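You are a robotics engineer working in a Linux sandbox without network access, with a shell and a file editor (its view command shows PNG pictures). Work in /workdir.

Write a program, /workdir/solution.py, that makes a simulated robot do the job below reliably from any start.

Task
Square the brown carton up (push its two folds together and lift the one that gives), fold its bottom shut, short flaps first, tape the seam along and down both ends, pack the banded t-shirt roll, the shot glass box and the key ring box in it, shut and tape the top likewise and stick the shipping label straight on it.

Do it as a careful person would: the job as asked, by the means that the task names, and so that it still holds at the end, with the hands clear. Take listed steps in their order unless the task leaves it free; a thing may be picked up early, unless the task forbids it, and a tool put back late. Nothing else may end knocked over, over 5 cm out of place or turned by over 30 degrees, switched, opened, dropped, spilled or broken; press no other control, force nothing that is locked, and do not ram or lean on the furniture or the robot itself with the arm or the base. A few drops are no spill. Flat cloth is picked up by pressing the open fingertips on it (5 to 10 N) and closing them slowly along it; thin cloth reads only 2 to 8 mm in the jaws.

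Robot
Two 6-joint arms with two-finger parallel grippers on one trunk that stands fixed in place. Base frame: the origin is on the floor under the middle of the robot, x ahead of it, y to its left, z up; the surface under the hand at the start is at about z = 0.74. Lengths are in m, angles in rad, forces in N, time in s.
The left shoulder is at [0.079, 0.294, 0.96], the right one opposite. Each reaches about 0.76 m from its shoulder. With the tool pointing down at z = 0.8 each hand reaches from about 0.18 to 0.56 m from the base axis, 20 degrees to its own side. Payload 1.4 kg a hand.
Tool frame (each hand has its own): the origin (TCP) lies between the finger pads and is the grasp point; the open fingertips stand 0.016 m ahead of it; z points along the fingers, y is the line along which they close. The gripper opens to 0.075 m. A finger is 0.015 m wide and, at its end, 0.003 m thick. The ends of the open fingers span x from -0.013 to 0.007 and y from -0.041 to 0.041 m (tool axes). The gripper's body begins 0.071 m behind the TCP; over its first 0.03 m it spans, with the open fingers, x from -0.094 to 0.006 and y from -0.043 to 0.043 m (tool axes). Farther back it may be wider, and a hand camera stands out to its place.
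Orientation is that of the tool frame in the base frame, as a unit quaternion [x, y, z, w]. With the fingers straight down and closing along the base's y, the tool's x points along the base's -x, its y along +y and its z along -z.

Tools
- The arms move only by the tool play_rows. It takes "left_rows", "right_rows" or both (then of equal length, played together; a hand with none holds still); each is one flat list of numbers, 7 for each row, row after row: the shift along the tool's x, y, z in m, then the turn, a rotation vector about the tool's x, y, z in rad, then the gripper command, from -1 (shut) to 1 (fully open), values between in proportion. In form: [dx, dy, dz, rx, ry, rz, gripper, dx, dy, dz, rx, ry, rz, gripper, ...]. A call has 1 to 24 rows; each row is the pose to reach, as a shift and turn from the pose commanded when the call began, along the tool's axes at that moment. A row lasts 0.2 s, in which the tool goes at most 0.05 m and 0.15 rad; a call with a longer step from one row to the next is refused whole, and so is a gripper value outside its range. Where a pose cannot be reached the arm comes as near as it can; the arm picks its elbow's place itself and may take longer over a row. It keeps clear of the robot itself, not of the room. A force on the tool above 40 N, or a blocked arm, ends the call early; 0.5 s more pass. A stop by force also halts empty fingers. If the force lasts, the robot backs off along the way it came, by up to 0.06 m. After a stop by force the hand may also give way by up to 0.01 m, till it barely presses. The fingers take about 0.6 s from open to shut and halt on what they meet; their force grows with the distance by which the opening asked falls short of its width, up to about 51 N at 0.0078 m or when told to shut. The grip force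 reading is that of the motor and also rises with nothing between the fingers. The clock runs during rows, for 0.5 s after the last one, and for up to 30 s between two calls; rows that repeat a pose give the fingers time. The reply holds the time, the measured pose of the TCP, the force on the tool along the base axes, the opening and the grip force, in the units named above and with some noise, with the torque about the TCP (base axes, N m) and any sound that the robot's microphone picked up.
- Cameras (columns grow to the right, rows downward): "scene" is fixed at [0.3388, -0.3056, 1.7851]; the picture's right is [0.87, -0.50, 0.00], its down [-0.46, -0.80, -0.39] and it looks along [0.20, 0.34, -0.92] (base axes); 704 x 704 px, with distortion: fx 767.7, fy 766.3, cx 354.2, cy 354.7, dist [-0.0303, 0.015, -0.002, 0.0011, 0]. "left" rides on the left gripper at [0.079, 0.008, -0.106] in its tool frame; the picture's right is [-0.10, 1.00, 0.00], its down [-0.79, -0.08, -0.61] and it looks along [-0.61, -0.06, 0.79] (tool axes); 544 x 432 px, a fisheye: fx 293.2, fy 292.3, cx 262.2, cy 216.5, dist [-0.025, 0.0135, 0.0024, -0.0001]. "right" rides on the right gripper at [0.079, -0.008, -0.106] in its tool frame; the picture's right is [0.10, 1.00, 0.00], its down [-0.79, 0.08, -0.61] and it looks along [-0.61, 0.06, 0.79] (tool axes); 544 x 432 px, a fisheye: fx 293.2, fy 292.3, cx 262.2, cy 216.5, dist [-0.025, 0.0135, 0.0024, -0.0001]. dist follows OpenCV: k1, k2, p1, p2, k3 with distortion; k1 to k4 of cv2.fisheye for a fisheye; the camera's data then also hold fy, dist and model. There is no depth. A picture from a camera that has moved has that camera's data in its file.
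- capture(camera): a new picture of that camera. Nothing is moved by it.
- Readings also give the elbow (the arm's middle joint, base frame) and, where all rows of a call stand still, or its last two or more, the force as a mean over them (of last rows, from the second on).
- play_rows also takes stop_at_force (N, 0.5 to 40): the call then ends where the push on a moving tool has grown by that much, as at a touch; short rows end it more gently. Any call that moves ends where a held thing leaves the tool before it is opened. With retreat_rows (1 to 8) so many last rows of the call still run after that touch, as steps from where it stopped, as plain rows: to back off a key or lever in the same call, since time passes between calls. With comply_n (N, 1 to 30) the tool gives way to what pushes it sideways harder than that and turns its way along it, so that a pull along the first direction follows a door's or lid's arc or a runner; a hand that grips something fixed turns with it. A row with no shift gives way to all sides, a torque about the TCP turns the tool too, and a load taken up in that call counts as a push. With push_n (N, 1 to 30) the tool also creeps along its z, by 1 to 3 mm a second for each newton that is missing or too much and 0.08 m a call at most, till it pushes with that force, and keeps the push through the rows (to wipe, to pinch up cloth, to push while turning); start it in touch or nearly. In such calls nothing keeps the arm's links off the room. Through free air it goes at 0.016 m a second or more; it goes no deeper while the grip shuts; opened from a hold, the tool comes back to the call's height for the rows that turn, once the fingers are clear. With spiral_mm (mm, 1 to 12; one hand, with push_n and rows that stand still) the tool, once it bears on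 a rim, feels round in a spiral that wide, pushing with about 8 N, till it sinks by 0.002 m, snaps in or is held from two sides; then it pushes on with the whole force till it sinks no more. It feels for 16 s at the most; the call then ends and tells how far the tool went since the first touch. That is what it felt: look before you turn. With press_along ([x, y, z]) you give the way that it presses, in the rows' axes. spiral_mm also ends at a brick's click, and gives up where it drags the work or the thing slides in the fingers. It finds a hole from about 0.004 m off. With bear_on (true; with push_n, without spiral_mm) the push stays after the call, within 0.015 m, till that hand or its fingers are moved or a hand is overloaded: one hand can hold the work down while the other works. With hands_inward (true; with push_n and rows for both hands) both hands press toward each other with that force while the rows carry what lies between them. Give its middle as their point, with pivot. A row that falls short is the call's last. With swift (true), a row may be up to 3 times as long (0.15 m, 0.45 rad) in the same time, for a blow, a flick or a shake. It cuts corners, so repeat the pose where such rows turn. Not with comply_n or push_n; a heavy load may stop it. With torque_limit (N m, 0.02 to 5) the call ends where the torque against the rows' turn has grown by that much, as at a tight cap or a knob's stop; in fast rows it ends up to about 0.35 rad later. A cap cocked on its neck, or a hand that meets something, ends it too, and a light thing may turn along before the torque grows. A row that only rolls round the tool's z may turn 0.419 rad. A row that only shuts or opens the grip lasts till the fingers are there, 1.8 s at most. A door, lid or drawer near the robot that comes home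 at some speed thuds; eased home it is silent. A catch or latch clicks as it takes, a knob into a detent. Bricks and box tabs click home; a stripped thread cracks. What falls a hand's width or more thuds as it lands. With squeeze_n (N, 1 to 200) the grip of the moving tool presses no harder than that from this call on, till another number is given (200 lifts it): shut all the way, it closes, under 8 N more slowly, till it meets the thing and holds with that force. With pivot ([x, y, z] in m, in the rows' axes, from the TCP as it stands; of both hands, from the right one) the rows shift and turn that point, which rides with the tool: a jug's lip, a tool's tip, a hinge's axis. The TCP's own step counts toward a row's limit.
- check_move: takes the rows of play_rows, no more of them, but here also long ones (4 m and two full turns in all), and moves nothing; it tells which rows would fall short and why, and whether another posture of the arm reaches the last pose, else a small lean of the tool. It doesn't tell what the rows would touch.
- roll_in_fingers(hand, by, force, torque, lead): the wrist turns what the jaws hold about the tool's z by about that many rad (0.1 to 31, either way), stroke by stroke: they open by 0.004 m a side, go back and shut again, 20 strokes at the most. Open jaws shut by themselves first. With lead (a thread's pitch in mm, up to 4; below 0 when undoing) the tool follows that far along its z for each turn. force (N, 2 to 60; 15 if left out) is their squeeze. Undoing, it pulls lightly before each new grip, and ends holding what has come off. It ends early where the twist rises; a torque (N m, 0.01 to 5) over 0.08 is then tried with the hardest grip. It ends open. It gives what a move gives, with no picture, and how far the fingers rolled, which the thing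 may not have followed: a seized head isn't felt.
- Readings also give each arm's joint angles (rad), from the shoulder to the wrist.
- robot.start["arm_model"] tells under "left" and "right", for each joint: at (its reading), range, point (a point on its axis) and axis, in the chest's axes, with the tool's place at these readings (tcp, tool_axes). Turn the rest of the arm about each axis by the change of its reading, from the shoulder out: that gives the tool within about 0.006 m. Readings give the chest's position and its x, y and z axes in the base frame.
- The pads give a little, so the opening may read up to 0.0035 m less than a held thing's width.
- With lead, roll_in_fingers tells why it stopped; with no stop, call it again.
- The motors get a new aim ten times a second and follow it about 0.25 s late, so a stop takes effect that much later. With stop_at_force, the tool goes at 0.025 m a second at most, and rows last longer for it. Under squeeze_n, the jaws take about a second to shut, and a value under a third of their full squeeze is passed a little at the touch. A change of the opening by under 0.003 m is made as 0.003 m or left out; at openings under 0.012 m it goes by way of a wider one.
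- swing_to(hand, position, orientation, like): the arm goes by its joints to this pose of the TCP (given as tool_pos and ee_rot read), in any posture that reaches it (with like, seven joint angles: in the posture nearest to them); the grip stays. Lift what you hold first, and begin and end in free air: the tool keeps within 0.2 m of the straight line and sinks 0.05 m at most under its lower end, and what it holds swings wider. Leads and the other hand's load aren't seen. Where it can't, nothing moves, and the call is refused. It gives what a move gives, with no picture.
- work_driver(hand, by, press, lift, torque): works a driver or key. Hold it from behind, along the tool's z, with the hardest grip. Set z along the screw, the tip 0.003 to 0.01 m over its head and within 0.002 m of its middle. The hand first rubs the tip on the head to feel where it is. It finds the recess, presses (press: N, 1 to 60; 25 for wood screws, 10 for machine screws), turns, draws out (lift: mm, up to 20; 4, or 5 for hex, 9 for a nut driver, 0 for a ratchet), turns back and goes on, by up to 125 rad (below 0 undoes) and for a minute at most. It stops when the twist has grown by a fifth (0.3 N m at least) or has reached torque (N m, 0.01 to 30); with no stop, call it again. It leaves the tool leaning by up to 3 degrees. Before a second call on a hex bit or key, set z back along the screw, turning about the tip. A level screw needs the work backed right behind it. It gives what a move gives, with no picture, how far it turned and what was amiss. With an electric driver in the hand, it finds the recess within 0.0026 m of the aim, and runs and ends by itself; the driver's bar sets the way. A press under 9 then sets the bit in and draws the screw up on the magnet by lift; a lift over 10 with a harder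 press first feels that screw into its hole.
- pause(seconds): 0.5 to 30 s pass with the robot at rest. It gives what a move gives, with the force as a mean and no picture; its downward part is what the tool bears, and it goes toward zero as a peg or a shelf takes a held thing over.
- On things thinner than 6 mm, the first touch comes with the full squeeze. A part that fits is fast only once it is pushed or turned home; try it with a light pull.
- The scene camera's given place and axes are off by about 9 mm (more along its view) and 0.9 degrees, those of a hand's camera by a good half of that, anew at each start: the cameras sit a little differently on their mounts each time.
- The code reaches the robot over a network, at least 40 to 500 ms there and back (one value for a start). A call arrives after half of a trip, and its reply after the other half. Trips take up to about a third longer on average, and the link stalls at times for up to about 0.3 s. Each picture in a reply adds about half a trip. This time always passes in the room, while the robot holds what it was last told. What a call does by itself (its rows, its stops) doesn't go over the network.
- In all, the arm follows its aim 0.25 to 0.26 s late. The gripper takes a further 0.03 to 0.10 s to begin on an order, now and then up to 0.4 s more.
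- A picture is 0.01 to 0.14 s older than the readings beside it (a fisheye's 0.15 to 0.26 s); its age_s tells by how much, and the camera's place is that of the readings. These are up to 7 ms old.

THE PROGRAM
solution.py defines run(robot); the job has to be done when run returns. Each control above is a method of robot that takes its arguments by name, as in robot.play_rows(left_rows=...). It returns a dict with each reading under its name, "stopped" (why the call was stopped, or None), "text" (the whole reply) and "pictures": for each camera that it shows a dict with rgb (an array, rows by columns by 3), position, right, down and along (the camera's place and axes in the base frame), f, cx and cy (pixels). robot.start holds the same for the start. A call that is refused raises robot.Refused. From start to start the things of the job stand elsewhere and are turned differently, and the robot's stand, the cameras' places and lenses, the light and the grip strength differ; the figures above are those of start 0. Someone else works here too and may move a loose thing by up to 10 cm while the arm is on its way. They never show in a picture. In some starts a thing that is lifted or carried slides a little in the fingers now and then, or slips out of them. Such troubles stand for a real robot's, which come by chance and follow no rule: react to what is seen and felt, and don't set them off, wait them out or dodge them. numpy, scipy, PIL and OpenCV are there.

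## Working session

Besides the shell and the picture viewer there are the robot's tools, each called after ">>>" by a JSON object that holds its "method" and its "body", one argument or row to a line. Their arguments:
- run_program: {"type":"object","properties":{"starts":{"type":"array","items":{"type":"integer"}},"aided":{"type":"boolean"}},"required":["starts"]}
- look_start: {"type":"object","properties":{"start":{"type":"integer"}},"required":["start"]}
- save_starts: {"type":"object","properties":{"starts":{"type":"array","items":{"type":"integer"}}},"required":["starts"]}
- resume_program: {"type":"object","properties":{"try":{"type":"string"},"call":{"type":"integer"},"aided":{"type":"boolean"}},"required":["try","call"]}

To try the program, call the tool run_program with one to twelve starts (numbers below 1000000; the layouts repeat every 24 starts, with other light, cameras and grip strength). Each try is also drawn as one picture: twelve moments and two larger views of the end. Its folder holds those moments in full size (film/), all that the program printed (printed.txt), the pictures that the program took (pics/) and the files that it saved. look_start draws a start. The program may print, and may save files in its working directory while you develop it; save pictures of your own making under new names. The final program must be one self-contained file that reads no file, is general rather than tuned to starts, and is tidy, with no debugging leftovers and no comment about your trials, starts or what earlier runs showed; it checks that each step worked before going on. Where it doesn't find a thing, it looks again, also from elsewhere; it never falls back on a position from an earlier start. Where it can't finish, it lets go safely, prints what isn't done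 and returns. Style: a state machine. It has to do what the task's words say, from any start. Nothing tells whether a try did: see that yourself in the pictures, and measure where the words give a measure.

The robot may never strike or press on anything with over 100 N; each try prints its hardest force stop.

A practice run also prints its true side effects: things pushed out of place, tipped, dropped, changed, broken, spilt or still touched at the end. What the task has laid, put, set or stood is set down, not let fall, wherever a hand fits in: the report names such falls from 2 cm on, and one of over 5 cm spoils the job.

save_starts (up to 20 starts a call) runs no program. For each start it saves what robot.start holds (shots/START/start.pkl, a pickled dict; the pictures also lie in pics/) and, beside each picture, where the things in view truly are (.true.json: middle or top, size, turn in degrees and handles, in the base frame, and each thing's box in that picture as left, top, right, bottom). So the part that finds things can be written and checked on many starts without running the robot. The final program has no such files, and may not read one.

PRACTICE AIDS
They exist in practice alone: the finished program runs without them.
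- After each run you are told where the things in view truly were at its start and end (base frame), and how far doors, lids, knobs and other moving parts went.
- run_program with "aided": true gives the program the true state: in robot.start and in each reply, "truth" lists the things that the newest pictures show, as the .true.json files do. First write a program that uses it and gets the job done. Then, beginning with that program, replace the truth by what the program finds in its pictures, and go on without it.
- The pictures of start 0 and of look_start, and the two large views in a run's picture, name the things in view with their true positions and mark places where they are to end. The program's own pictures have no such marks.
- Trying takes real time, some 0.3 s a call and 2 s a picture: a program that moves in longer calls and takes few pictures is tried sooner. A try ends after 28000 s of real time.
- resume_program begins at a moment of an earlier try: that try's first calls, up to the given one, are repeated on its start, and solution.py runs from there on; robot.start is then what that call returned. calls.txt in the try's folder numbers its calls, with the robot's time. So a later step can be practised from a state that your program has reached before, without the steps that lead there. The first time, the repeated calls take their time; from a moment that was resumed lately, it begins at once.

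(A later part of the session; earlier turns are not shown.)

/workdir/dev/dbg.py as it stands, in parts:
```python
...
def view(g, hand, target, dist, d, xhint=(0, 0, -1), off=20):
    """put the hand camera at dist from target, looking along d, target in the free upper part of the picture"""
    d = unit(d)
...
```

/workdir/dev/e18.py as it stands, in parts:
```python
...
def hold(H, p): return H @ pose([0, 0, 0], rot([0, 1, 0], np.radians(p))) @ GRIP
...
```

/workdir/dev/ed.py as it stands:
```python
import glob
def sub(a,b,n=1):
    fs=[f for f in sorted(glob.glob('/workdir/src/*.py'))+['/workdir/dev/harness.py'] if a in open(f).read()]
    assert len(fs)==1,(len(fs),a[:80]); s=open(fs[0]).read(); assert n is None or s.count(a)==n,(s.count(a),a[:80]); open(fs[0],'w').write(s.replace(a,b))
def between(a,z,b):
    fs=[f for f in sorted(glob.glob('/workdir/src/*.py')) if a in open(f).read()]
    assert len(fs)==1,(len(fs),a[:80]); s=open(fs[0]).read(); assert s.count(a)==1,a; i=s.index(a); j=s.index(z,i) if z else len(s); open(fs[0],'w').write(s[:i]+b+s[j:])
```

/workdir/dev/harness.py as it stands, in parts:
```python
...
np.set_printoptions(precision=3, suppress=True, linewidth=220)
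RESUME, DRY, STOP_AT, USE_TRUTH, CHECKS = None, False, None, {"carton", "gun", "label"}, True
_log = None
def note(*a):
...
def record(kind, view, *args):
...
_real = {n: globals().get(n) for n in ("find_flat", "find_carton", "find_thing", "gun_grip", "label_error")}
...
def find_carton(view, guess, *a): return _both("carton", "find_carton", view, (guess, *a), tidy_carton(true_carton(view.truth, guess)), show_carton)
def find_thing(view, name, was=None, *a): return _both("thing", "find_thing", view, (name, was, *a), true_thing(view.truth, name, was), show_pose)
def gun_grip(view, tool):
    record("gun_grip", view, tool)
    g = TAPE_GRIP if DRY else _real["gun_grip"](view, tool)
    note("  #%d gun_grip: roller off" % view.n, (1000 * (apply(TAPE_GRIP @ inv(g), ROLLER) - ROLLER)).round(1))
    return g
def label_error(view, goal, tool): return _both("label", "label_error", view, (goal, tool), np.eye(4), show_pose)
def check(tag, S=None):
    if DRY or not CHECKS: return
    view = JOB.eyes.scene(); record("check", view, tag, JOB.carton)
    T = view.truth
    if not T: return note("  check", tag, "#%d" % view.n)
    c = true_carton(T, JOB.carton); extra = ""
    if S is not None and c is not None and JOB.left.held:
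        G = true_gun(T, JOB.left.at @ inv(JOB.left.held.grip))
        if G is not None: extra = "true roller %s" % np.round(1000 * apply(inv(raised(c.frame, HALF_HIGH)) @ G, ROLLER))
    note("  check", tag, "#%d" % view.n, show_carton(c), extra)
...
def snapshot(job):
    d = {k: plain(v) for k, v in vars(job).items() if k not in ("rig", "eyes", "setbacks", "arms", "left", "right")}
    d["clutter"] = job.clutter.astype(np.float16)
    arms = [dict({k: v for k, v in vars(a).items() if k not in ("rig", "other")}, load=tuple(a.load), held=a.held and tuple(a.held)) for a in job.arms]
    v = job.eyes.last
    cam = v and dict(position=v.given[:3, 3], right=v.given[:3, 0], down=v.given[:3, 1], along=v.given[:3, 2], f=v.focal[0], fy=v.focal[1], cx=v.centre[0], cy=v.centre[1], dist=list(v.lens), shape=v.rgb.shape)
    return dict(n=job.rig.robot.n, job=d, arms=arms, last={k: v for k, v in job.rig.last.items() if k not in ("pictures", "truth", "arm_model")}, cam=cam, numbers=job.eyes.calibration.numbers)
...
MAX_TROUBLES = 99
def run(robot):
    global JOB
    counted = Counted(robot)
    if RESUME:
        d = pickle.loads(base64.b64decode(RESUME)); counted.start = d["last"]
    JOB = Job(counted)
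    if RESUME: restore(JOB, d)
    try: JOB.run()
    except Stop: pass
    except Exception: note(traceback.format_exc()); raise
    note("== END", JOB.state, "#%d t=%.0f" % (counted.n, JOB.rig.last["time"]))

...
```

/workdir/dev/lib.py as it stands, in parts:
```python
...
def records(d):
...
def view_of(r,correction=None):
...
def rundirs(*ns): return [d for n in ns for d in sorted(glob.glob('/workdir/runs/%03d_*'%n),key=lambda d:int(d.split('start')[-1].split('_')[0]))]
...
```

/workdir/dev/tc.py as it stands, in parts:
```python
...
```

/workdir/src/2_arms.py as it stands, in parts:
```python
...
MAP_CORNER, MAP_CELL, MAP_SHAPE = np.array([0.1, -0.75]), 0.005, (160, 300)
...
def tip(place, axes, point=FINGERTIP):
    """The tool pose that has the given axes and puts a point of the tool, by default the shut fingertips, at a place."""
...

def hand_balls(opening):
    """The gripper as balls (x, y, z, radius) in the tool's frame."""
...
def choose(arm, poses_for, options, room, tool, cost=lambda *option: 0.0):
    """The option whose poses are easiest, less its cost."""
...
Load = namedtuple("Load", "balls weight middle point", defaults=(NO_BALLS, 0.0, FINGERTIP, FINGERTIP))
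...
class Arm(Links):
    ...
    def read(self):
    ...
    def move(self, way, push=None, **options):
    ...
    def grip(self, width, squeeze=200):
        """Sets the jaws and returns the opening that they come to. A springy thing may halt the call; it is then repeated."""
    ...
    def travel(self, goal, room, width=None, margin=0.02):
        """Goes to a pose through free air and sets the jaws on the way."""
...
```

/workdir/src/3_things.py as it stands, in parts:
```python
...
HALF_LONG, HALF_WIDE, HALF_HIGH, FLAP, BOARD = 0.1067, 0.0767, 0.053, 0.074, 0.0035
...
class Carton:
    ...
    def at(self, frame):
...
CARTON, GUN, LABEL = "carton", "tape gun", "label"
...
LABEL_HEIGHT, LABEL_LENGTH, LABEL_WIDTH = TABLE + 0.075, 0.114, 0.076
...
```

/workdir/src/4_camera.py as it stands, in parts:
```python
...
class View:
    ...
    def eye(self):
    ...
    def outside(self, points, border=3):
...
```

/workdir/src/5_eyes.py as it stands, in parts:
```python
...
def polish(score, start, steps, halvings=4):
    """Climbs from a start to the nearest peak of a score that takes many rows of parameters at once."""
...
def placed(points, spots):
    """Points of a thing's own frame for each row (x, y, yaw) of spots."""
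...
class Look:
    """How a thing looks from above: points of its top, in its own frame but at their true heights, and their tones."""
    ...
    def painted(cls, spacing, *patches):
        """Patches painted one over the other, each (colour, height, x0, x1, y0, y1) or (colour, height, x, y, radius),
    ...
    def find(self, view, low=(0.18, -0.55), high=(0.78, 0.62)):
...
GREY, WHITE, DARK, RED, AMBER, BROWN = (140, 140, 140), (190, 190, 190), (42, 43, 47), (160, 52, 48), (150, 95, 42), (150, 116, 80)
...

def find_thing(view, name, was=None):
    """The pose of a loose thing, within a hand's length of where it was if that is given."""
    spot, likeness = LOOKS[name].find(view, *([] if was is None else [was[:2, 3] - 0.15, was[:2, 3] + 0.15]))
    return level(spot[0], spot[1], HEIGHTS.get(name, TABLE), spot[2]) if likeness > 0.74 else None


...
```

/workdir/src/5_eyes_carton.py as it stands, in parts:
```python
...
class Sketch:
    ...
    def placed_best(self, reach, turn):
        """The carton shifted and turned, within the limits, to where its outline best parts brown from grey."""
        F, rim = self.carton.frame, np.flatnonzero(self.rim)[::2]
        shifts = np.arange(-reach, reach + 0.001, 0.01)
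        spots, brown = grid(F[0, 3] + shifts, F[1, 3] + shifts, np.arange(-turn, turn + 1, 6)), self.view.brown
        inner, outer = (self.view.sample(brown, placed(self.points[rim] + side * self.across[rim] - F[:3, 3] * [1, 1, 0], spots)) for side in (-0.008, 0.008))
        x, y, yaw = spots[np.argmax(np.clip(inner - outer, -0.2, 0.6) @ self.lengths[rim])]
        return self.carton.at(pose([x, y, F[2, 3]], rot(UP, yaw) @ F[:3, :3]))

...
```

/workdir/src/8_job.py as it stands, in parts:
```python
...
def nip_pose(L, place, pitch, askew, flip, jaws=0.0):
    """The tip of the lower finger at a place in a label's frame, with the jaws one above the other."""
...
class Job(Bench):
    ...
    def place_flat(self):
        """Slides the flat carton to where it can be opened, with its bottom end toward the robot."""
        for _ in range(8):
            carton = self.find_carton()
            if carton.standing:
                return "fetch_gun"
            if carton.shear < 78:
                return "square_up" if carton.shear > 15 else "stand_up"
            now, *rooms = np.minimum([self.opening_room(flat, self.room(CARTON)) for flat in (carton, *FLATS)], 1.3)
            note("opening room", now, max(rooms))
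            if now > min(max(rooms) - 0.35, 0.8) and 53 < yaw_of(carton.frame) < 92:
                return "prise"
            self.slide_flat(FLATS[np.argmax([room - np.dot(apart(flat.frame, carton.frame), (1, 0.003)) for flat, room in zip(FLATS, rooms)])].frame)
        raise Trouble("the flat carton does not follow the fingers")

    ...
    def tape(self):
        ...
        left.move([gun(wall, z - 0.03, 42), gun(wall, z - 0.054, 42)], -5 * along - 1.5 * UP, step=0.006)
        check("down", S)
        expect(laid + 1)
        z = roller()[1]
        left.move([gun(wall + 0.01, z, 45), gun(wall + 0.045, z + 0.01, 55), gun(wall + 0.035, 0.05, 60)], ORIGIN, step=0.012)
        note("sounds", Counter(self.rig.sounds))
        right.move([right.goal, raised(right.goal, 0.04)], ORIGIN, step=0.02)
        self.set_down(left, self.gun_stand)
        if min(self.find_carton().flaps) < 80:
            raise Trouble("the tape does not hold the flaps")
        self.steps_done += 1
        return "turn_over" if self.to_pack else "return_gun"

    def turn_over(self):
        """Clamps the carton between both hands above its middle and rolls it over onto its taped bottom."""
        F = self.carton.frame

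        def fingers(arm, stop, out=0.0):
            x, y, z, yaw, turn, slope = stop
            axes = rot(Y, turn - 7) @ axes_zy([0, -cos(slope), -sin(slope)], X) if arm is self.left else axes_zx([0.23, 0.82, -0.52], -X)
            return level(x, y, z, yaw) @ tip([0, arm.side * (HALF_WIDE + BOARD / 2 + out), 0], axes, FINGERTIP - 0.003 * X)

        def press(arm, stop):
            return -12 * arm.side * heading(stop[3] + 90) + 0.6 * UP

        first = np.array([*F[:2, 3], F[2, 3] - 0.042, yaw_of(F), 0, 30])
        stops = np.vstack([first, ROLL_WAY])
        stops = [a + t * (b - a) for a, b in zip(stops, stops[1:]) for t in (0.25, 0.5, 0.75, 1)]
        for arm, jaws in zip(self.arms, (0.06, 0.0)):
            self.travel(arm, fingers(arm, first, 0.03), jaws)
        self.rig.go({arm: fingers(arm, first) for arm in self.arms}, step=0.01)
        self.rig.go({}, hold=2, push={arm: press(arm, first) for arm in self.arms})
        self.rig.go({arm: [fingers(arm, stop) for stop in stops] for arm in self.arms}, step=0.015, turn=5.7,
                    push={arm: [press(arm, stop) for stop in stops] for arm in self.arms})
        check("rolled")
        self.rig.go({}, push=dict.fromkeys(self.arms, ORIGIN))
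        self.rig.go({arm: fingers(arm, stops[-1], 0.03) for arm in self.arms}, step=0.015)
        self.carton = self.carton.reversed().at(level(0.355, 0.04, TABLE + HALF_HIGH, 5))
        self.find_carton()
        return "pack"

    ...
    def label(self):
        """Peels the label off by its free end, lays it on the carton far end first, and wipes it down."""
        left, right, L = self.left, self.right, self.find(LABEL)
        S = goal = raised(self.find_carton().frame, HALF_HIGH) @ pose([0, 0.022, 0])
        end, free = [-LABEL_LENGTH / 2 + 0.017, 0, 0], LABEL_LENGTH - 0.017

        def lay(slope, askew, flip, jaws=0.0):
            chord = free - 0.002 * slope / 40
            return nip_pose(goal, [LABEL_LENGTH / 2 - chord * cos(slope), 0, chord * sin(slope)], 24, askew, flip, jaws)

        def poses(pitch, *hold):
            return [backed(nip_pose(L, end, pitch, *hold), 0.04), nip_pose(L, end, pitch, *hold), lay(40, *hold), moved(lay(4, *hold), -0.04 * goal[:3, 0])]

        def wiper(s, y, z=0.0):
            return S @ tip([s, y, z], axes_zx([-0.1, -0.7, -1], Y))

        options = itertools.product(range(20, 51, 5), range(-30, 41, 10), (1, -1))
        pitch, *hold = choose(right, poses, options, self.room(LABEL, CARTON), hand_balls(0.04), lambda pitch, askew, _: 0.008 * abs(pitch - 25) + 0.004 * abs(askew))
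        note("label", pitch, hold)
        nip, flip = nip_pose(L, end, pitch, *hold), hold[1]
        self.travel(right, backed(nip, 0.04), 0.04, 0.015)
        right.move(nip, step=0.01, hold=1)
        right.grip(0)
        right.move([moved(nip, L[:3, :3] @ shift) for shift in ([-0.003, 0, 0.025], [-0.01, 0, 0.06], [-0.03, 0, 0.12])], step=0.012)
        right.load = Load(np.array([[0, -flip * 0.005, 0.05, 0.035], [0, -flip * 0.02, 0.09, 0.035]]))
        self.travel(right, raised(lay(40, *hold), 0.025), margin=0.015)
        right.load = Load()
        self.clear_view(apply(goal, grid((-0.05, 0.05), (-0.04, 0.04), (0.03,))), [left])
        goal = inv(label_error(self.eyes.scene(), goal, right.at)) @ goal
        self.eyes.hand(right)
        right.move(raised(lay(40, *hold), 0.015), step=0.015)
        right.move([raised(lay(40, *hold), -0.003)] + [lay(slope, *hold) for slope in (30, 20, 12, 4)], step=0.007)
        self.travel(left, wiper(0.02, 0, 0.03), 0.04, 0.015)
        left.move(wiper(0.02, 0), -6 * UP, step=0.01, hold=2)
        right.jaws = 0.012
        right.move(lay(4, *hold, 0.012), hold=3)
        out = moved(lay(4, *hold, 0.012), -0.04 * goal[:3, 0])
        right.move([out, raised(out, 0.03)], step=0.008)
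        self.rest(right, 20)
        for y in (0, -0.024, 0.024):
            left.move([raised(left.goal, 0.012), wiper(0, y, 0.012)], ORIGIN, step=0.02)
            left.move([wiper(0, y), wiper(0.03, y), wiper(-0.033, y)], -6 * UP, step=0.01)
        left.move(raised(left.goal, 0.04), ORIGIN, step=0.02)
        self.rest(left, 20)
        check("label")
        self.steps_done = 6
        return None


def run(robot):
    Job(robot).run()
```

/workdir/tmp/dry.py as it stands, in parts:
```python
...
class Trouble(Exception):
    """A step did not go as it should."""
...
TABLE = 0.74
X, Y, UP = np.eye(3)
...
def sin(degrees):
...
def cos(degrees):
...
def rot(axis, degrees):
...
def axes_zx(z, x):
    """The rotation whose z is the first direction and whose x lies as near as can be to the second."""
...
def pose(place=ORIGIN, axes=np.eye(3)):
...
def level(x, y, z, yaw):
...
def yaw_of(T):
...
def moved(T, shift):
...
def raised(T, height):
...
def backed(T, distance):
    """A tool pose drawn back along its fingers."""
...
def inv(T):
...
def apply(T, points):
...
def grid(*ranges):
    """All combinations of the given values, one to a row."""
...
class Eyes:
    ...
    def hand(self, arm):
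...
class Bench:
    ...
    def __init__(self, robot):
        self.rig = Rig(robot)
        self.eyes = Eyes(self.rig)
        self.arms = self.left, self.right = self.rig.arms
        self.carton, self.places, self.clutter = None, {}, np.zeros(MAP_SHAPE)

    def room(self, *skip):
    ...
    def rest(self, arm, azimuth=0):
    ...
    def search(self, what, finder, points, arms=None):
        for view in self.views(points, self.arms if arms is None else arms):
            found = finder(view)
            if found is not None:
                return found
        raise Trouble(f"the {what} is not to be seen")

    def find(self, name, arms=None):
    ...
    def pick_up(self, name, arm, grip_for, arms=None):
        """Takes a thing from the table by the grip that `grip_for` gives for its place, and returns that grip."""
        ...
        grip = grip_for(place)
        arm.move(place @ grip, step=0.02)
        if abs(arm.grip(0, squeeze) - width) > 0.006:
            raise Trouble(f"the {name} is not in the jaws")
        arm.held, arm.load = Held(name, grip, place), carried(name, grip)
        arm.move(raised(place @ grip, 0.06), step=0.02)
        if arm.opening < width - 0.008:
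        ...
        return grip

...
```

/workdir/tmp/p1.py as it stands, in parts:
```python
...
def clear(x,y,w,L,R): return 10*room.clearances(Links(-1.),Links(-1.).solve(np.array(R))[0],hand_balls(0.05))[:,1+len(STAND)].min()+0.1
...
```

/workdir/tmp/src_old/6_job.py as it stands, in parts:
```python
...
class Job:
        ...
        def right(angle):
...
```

```bash
cd /workdir && cat > tmp/e.py <<'E'
exec(open('dev/ed.py').read())
sub("spots[np.argmax(np.clip(inner - outer, -0.2, 0.6) @ self.lengths[rim])]","spots[np.argmax(np.clip(inner - outer, -0.2, 0.6) @ self.lengths[rim] - 0.1 * np.linalg.norm(spots[:, :2] - F[:2, 3], axis=1))]")
sub('''def find_thing(view, name, was=None):''','''PRINT_LOOK = Look.painted(1.5, (WHITE, 0, -38, 36, -34, 34), ((115, 115, 115), 0, -38, -21, -26, 26),
                          *[((140, 140, 140), 0, x - 1.6, x + 1.6, low, 31) for x, low in ((-6, -30), (3, -32), (14, -10), (21, -30), (28, -6))])


def find_thing(view, name, was=None):''')
sub('''def gun_grip(view, tool):''','''def label_error(view, frame):
    """How the label's print is shifted and turned from a frame in its plane."""
    frame = frame @ pose(-TABLE * UP)
    shown = ~view.outside(apply(frame, PRINT_LOOK.points))

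    def likeness(spots):
        return PRINT_LOOK.likeness(view, apply(frame, placed(PRINT_LOOK.points, spots)), shown)

    if shown.mean() < 0.8:
        return None
    spots = grid(np.arange(-0.018, 0.019, 0.002), np.arange(-0.02, 0.021, 0.008), range(-20, 21, 4))
    spot, score = polish(likeness, spots[np.argmax(likeness(spots))], (0.001, 0.002, 1))
    note("label print", 1000 * spot[:2], spot[2], score)
    return level(*spot[:2], 0, spot[2]) if score > 0.45 else None


def gun_grip(view, tool):''')
sub('''            if found is not None:
                return found
''','''            if found is not None:
                self.view = view
                return found
''')
sub("self.carton, self.places, self.clutter = None, {}, np.zeros(MAP_SHAPE)","self.carton, self.places, self.clutter, self.view = None, {}, np.zeros(MAP_SHAPE), None")
sub('''        if min(self.find_carton().flaps) < 80:
            raise Trouble("the tape does not hold the flaps")
''','''        carton = self.find_carton()
        note("taped", seam_taped(self.view, carton))
        if min(carton.flaps) < 80 or seam_taped(self.view, carton) < 0.85:
            raise Trouble("the tape does not cover the seam")
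''')
sub('''        F = self.carton.frame

        def fingers(arm, stop, out=0.0):''','''        if min(self.find_carton().flaps) < 75:
            return "pack"
        F = self.carton.frame

        def fingers(arm, stop, out=0.0):''')
sub('''        self.find_carton()
        return "pack"
''','''        if min(self.find_carton().under) < 75:
            raise Trouble("the carton has not come over")
        return "pack"
''')
sub('''        arm.move(place @ grip, step=0.02)
        if abs(arm.grip(0, squeeze) - width) > 0.006:
            raise Trouble(f"the {name} is not in the jaws")
''','''        arm.move(place @ grip, step=0.02)
        if arm.at[2, 3] - arm.goal[2, 3] > 0.012 or abs(arm.grip(0, squeeze) - width) > 0.006:
            raise Trouble(f"the {name} is not in the jaws")
        self.eyes.hand(arm)
''')
between('''        left, right, L = self.left, self.right, self.find(LABEL)''','''        right.move(raised(lay(40, *hold), 0.015)''','''        left, right, L = self.left, self.right, self.find(LABEL)
        S = raised(self.find_carton().frame, HALF_HIGH) @ pose([0, 0.022, 0])
        goal, end, free = S @ pose(0.006 * X), np.array([-LABEL_LENGTH / 2 + 0.017, 0, 0]), LABEL_LENGTH - 0.017

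        def nip_place(slope):
            chord = free - 0.002 * slope / 40
            return np.array([LABEL_LENGTH / 2 - chord * cos(slope), 0, chord * sin(slope)])

        def lay(slope, askew, flip, jaws=0.0):
            return nip_pose(goal, nip_place(slope), 24, askew, flip, jaws)

        def poses(pitch, *hold):
            return [backed(nip_pose(L, end, pitch, *hold), 0.04), nip_pose(L, end, pitch, *hold), lay(40, *hold), moved(lay(4, *hold), -0.04 * goal[:3, 0])]

        def wiper(s, y, z=0.0):
            return S @ tip([s, y, z], axes_zx([-0.1, -0.7, -1], Y))

        options = itertools.product(range(20, 51, 5), range(-30, 41, 10), (1, -1))
        pitch, *hold = choose(right, poses, options, self.room(LABEL, CARTON), hand_balls(0.04), lambda pitch, askew, _: 0.008 * abs(pitch - 25) + 0.004 * abs(askew))
        note("label", pitch, hold)
        nip, flip = nip_pose(L, end, pitch, *hold), hold[1]
        self.travel(right, backed(nip, 0.04), 0.04, 0.015)
        right.move(nip, step=0.01, hold=1)
        right.grip(0)
        right.move([moved(nip, L[:3, :3] @ shift) for shift in ([-0.003, 0, 0.025], [-0.01, 0, 0.06], [-0.03, 0, 0.12])], step=0.012)
        right.load = Load(np.array([[0, -flip * 0.005, 0.05, 0.035], [0, -flip * 0.02, 0.09, 0.035]]))
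        self.travel(right, raised(lay(40, *hold), 0.025), margin=0.015)
        right.load = Load()
        hanging = goal @ pose(nip_place(40) + 0.025 * UP, rot(Y, 28)) @ pose(-end)
        error = self.search(LABEL, lambda view: label_error(view, hanging), apply(hanging, PRINT_LOOK.points[::50] * [1, 1, 0]), [left])
        goal = goal @ inv(level(0, error[1, 3], 0, yaw_of(error)))
''')
between('''        self.rest(left, 20)
        check("label")''','''

def run(robot)''','''        self.rest(left, 20)
        return "inspect"

    def inspect(self):
        """Looks whether the label lies straight on the shut carton, with both hands clear."""
        S = raised(self.find_carton().frame, HALF_HIGH) @ pose([0, 0.022, 0])
        error = self.search(LABEL, lambda view: label_error(view, S), apply(S, PRINT_LOOK.points[::50] * [1, 1, 0]))
        if abs(yaw_of(error)) > 5:
            print(f"The label is {abs(yaw_of(error)):.0f} degrees askew.")
        for arm in self.arms:
            self.rest(arm, 20)
        self.steps_done = 6
        return None
''')
s=open('dev/harness.py').read(); i=s.index('def label_error(view'); j=s.index('def check(tag')
s=s[:i]+'''def label_error(view, frame):
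    record("label_error", view, frame)
    return np.eye(4) if DRY else _real["label_error"](view, frame)
_seam = seam_taped
def seam_taped(view, carton): return 1.0 if DRY else _seam(view, carton)
'''+s[j:]
s=s.replace('{"carton", "gun", "label"}, True','set(), True').replace('k not in ("rig", "eyes",','k not in ("rig", "eyes", "view",')
open('dev/harness.py','w').write(s)
E
python3 tmp/e.py; cat dev/dryrun | head -70
cat > tmp/l3.py <<'E'
exec(open('dev/lib.py').read()); note=print
for d in rundirs(82,84):
    R=[r for r in records(d) if r['kind']=='view' and r['state']=='label']
    if not R: continue
    goal=raised(R[-1]['carton'][1],HALF_HIGH)@pose([0,0.022,0])
    hang=goal@pose([LABEL_LENGTH/2-0.095*cos(40),0,0.095*sin(40)+0.025],rot(Y,28))@pose([LABEL_LENGTH/2-0.017,0,0])
    print(yaw_of(goal),R[-1]['T'].get('shipping label',{}).get('yaw'))
    for r,T in ((R[-1],goal),(R[-3],hang),(R[-3],hang@level(0.005,0.008,0,9)),(R[0],hang),(R[0],goal)): label_error(view_of(r),T)
E
python3 tmp/l3.py
```

```text
#!/usr/bin/env python3
# dryrun start... : runs the dev build against a robot that goes where it is told
import sys,json,pickle,glob,time
src="".join(open(f).read() for f in sorted(glob.glob('/workdir/src/*.py')))+open('/workdir/dev/harness.py').read()
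open('/workdir/tmp/dry.py','w').write(src)
exec(compile(src,'/workdir/tmp/dry.py','exec')); DRY=True; MAX_TROUBLES=0
for a in sys.argv[1:]:
    if '=' in a: exec(a)
QUIET=globals().get('QUIET',True)
def note(*a):
    if not QUIET or str(a[0]).startswith(('!!','**','== END','Trace',*globals().get('SHOW',()))): print('   ',*a)
HANDS=('left','right')
class Fake:
    Refused=KeyError
    def __init__(s,n):
        s.start=pickle.load(open(f'/workdir/shots/{n}/start.pkl','rb')); s.state=dict(s.start); s.truth=[]; s.t=0
        for c in ('left','right','scene'): s.truth+=json.load(open(f'/workdir/shots/{n}/pics/000_{c}.true.json'))['things']
        s.T={h:pose(s.start[h+'_tool_pos'],Rotation.from_quat(s.start[h+'_ee_rot']).as_matrix()) for h in HANDS}
    def play_rows(s,**kw):
        for h in HANDS:
            if h+'_rows' in kw:
                r=np.reshape(kw[h+'_rows'],(-1,7)); s.T[h]=T=s.T[h]@pose(r[-1,:3],Rotation.from_rotvec(r[-1,3:6]).as_matrix())
                gap=(r[-1,6]+1)*0.0375
                if gap==0:
                    f=sys._getframe()
                    while f and f.f_code.co_name!='pick_up': f=f.f_back
                    gap=f.f_locals['width'] if f else s.state[h+'_finger_gap'] if getattr(JOB,h).held else 0.0025
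                s.state={**s.state,h+'_tool_pos':T[:3,3],h+'_ee_rot':Rotation.from_matrix(T[:3,:3]).as_quat(),h+'_finger_gap':gap}
        s.t+=0.2*len(r)+0.7
        return {**s.state,'text':'heard: rip rip','stopped':None,'time':s.t}
    def capture(s,camera): return {**s.state,'pictures':s.start['pictures'],'truth':s.truth,'time':s.t}
def dry_check(rig,paths):
    n=len(next(iter(paths.values()))); P={h:np.array(paths.get(h,[h.goal]*n)) for h in rig.arms}
    B={h:h.balls(h.solve(P[h])[0],h.tool) for h in rig.arms}; L,R=B.values()
    D=(np.linalg.norm(L[0][:,:,None]-R[0][:,None],axis=-1)-L[1][:,None]-R[1]); d=D.min()
    if d<-0.004: note('!!ARMS',JOB.state,where(),round(d,3),[int(i) for i in np.unravel_index(D.argmin(),D.shape)])
    if JOB.carton is None: return
    for h in paths:
        for name,T in JOB.places.items():
            c=min((box_distance(B[h][0],b)-B[h][1]).min() for b in thing_boxes(name,T))
            g=sys._getframe(); mine=set()
            while g:
                if g.f_code.co_name in('pick_up','set_down'): mine.add(g.f_locals['name'])
                g=g.f_back
            if c<0.0 and name not in mine and not (h.held and h.held.name==name) and not (name==LABEL and JOB.state=='label'): note('!!HIT',JOB.state,where(),h.name,name,round(c,3))
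        c=(Room([],JOB.clutter).distances(B[h][0])[...,0]-B[h][1]).min()
        if c<-0.002: note('!!CLUTTER',JOB.state,where(),h.name,round(c,3))
_p2=Rig.play
def _ideal(self,paths,pushes=None,**o):
    _p2(self,paths,pushes,**o)
    for a in paths:
        G=a.goal; f=sys._getframe()
        while f and f.f_code.co_name!='tape': f=f.f_back
        if f and 'along' not in f.f_locals: f=None
        if f and a.held and 'hold' in f.f_locals and f.f_locals['s']>0.118: G=raised(G,-0.006)
        if f and a.held and a.push@f.f_locals['along']>3.9 and 'wall' not in f.f_locals: G=moved(G,-0.011*f.f_locals['along'])
        if f and a.held and a.push[2]<-3.9 and 'top' not in f.f_locals: G=raised(G,0.0065)
        if f and a.held and 2.4<a.push@f.f_locals['along']<2.6 and f.f_locals['z']>0.006: G=moved(G,0.018*f.f_locals['along'])
        if JOB.state=='prise' and a.name=='right' and G[2,3]>0.79: G=raised(G,-0.01)
        T=Links(a.side).forward(a.solve(G)[0])[0]
        self.robot._r.state=self.last={**self.last,a.name+'_tool_pos':T[:3,3],a.name+'_ee_rot':Rotation.from_matrix(T[:3,:3]).as_quat()}
Rig.play=_ideal
def _cal(self):
    for arm in self.arms: self.rest(arm,55)
    for arm in self.arms:
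        for T in Links(arm.side).forward(CALIBRATION_POSTURES)[0]: self.travel(arm,T,0.0,0.015)
        self.rest(arm,55)
    dice=np.random.default_rng(SEED); self.eyes.calibration=Calibration(np.concatenate([np.zeros(6),*[np.r_[np.zeros(6),ERR*np.clip(dice.normal(size=9),-1.6,1.6)] for _ in 'lr']]))
    for arm in self.arms: arm.adopt(self.eyes.calibration.links[arm.side])
    return 'survey'
27.853526860893478 -61.0Traceback (most recent call last):
  File "/workdir/tmp/e.py", line 8, in <module>
    sub('''def gun_grip(view, tool):''','''def label_error(view, frame):
    ~~~^^^^^^^^^^^^^^^^^^^^^^^^^^^^^^^^^^^^^^^^^^^^^^^^^^^^^^^^^^^^^^^^^
        """How the label's print is shifted and turned from a frame in its plane."""
        ^^^^^^^^^^^^^^^^^^^^^^^^^^^^^^^^^^^^^^^^^^^^^^^^^^^^^^^^^^^^^^^^^^^^^^^^^^^^
    ...<13 lines>...
    
    
    def gun_grip(view, tool):''')
    ^^^^^^^^^^^^^^^^^^^^^^^^^^^^^
  File "<string>", line 4, in sub
AssertionError: (2, 'def gun_grip(view, tool):')
Traceback (most recent call last):
  File "/workdir/tmp/l3.py", line 8, in <module>
    for r,T in ((R[-1],goal),(R[-3],hang),(R[-3],hang@level(0.005,0.008,0,9)),(R[0],hang),(R[0],goal)): label_error(view_of(r),T)
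                                                                                                        ^^^^^^^^^^^
NameError: name 'label_error' is not defined
```

```bash
cd /workdir && python3 - <<'E'
s=open('tmp/e.py').read()
i=s.index("sub(\"spots[np.argmax"); j=s.index("sub('''def gun_grip(view, tool):'''")
s=s[:i]+s[j:]
s=s.replace("sub('''def gun_grip(view, tool):''','''def label_error","sub('''def gun_grip(view, tool):\n    \"\"\"The''','''def label_error").replace("def gun_grip(view, tool):''')","def gun_grip(view, tool):\n    \"\"\"The''')")
open('tmp/e.py','w').write(s)
E
python3 tmp/e.py && python3 tmp/l3.py; tail -12 dev/dryrun
```

```text
27.853526860893478 -61.0
label print [-8.813  0.5  ] 1.5625 0.6984684467315674
label print [-0.5  2. ] 0.5 0.8283287286758423
label print [-6.313 -5.   ] -8.4375 0.828148603439331
label print [ 16. -94.] -71.0 0.20389872789382935
label print [  6.687 -34.375] -25.4375 0.03620615974068642
24.288392140396027 -65.0
label print [-5.313 -0.375] 0.125 0.7263911366462708
label print [ 1.5  -1.25] -0.375 0.7780025601387024
label print [-4.875 -8.625] -9.4375 0.7780244946479797
label print [ 44. -54.] -80.0 0.07435749471187592
label print [ -5.5 -38. ] -35.5 0.022348862141370773
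    cells=grid(*[c+MAP_CELL*np.arange(n) for c,n in zip(MAP_CORNER,MAP_SHAPE)]); o=OFFSET
    x,y=(cells-o).T
    bad=((x>0.445)&(y<-0.29))|((y>0.48)&(x>0.28)&(x<0.52))|((x>0.735)&(y<0.25))
    if SEED in MAPS: bad=(MAPS[SEED][0].ravel()==0)&(cells[:,0]>0.22)&~((cells[:,0]<0.425+o[0])&(cells[:,1]<-0.25))
    return cv2.distanceTransform((~bad).reshape(MAP_SHAPE).astype(np.uint8),cv2.DIST_L2,5)*MAP_CELL
for a in sys.argv[1:]:
    if '=' in a: continue
    SEED=int(a); f=Fake(int(a)); w=np.array([t['centre'][:2] for t in f.truth if t['name']=='silicone wrap'] or [[0.472,-0.315]])
    OFFSET=np.array([w[:,0].min()-0.472,w[:,1].max()+0.315]); t0=time.time(); print('start',a,OFFSET)
    try: run(f)
    except Exception: pass
    print('    cpu %.0f'%(time.time()-t0))
```

```bash
cd /workdir
sed -n 70,86p dev/dryrun | cut -c1-200; dev/dryrun 14 | tail
```

```text
    return 'survey'
Job.calibrate=_cal; ERR=globals().get('ERR',1.0); USE_TRUTH={"flat","carton","thing","gun","label"}
def find_carton(view,guess,*a): return guess
_ft=find_thing
def find_thing(view,name,was=None,*a):
    if was is not None: return was
    T=MAPS[SEED][1][name] if SEED in MAPS else _ft(view,name)
    if T is None: T=_real['find_thing'](view,name)
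    return level(0.56,0.31,GUN_HEIGHT,0) if T is None and name==GUN else T
def gun_grip(view,tool,grip): return grip
MAPS=pickle.load(open('/workdir/tmp/maps.pkl','rb'))
def clutter_map(views,boxes):
    cells=grid(*[c+MAP_CELL*np.arange(n) for c,n in zip(MAP_CORNER,MAP_SHAPE)]); o=OFFSET
    x,y=(cells-o).T
    bad=((x>0.445)&(y<-0.29))|((y>0.48)&(x>0.28)&(x<0.52))|((x>0.735)&(y<0.25))
    if SEED in MAPS: bad=(MAPS[SEED][0].ravel()==0)&(cells[:,0]>0.22)&~((cells[:,0]<0.425+o[0])&(cells[:,1]<-0.25))
    return cv2.distanceTransform((~bad).reshape(MAP_SHAPE).astype(np.uint8),cv2.DIST_L2,5)*MAP_CELL
    self.state = getattr(self, self.state)()
                 ~~~~~~~~~~~~~~~~~~~~~~~~~^^
  File "/workdir/tmp/dry.py", line 1884, in tape
    check_grip()
    ~~~~~~~~~~^^
  File "/workdir/tmp/dry.py", line 1866, in check_grip
    seen = gun_grip(self.eyes.hand(left), left.at)
TypeError: gun_grip() missing 1 required positional argument: 'grip'

    cpu 30
```

```bash
cd /workdir && sed -i '/^def gun_grip(view,tool,grip): return grip/d' dev/dryrun && dev/dryrun 14 | tail; dev/build MAX_TROUBLES=6; grep -n "USE_TRUTH" solution.py | head -3
```

```text
start 14 [0. 0.]
    !!REACH tape 1922: left 0.02 [0.056 1.186 0.407 0.081 0.476 0.762] [0.652 0.106 1.088]
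    !!REACH tape 1933: left -0.0 [0.079 1.122 0.249 0.303 0.499 0.447] [0.636 0.099 1.148]
    !!REACH tape 1936:travel<travel<set_down left 0.01 [0.017 1.042 0.388 0.354 0.454 0.42 ] [0.633 0.135 1.139]
    !!CLUTTER pack 1990:pick_up right -0.004
    !!CLUTTER pack 1990:grip<pick_up right -0.004
    == END None #460 t=845
    cpu 43
2084:RESUME, DRY, STOP_AT, USE_TRUTH, CHECKS = None, False, None, set(), True
2184:    if _real[name] and key not in USE_TRUTH: found = _real[name](view, *args)
2186:    if key in USE_TRUTH:
```

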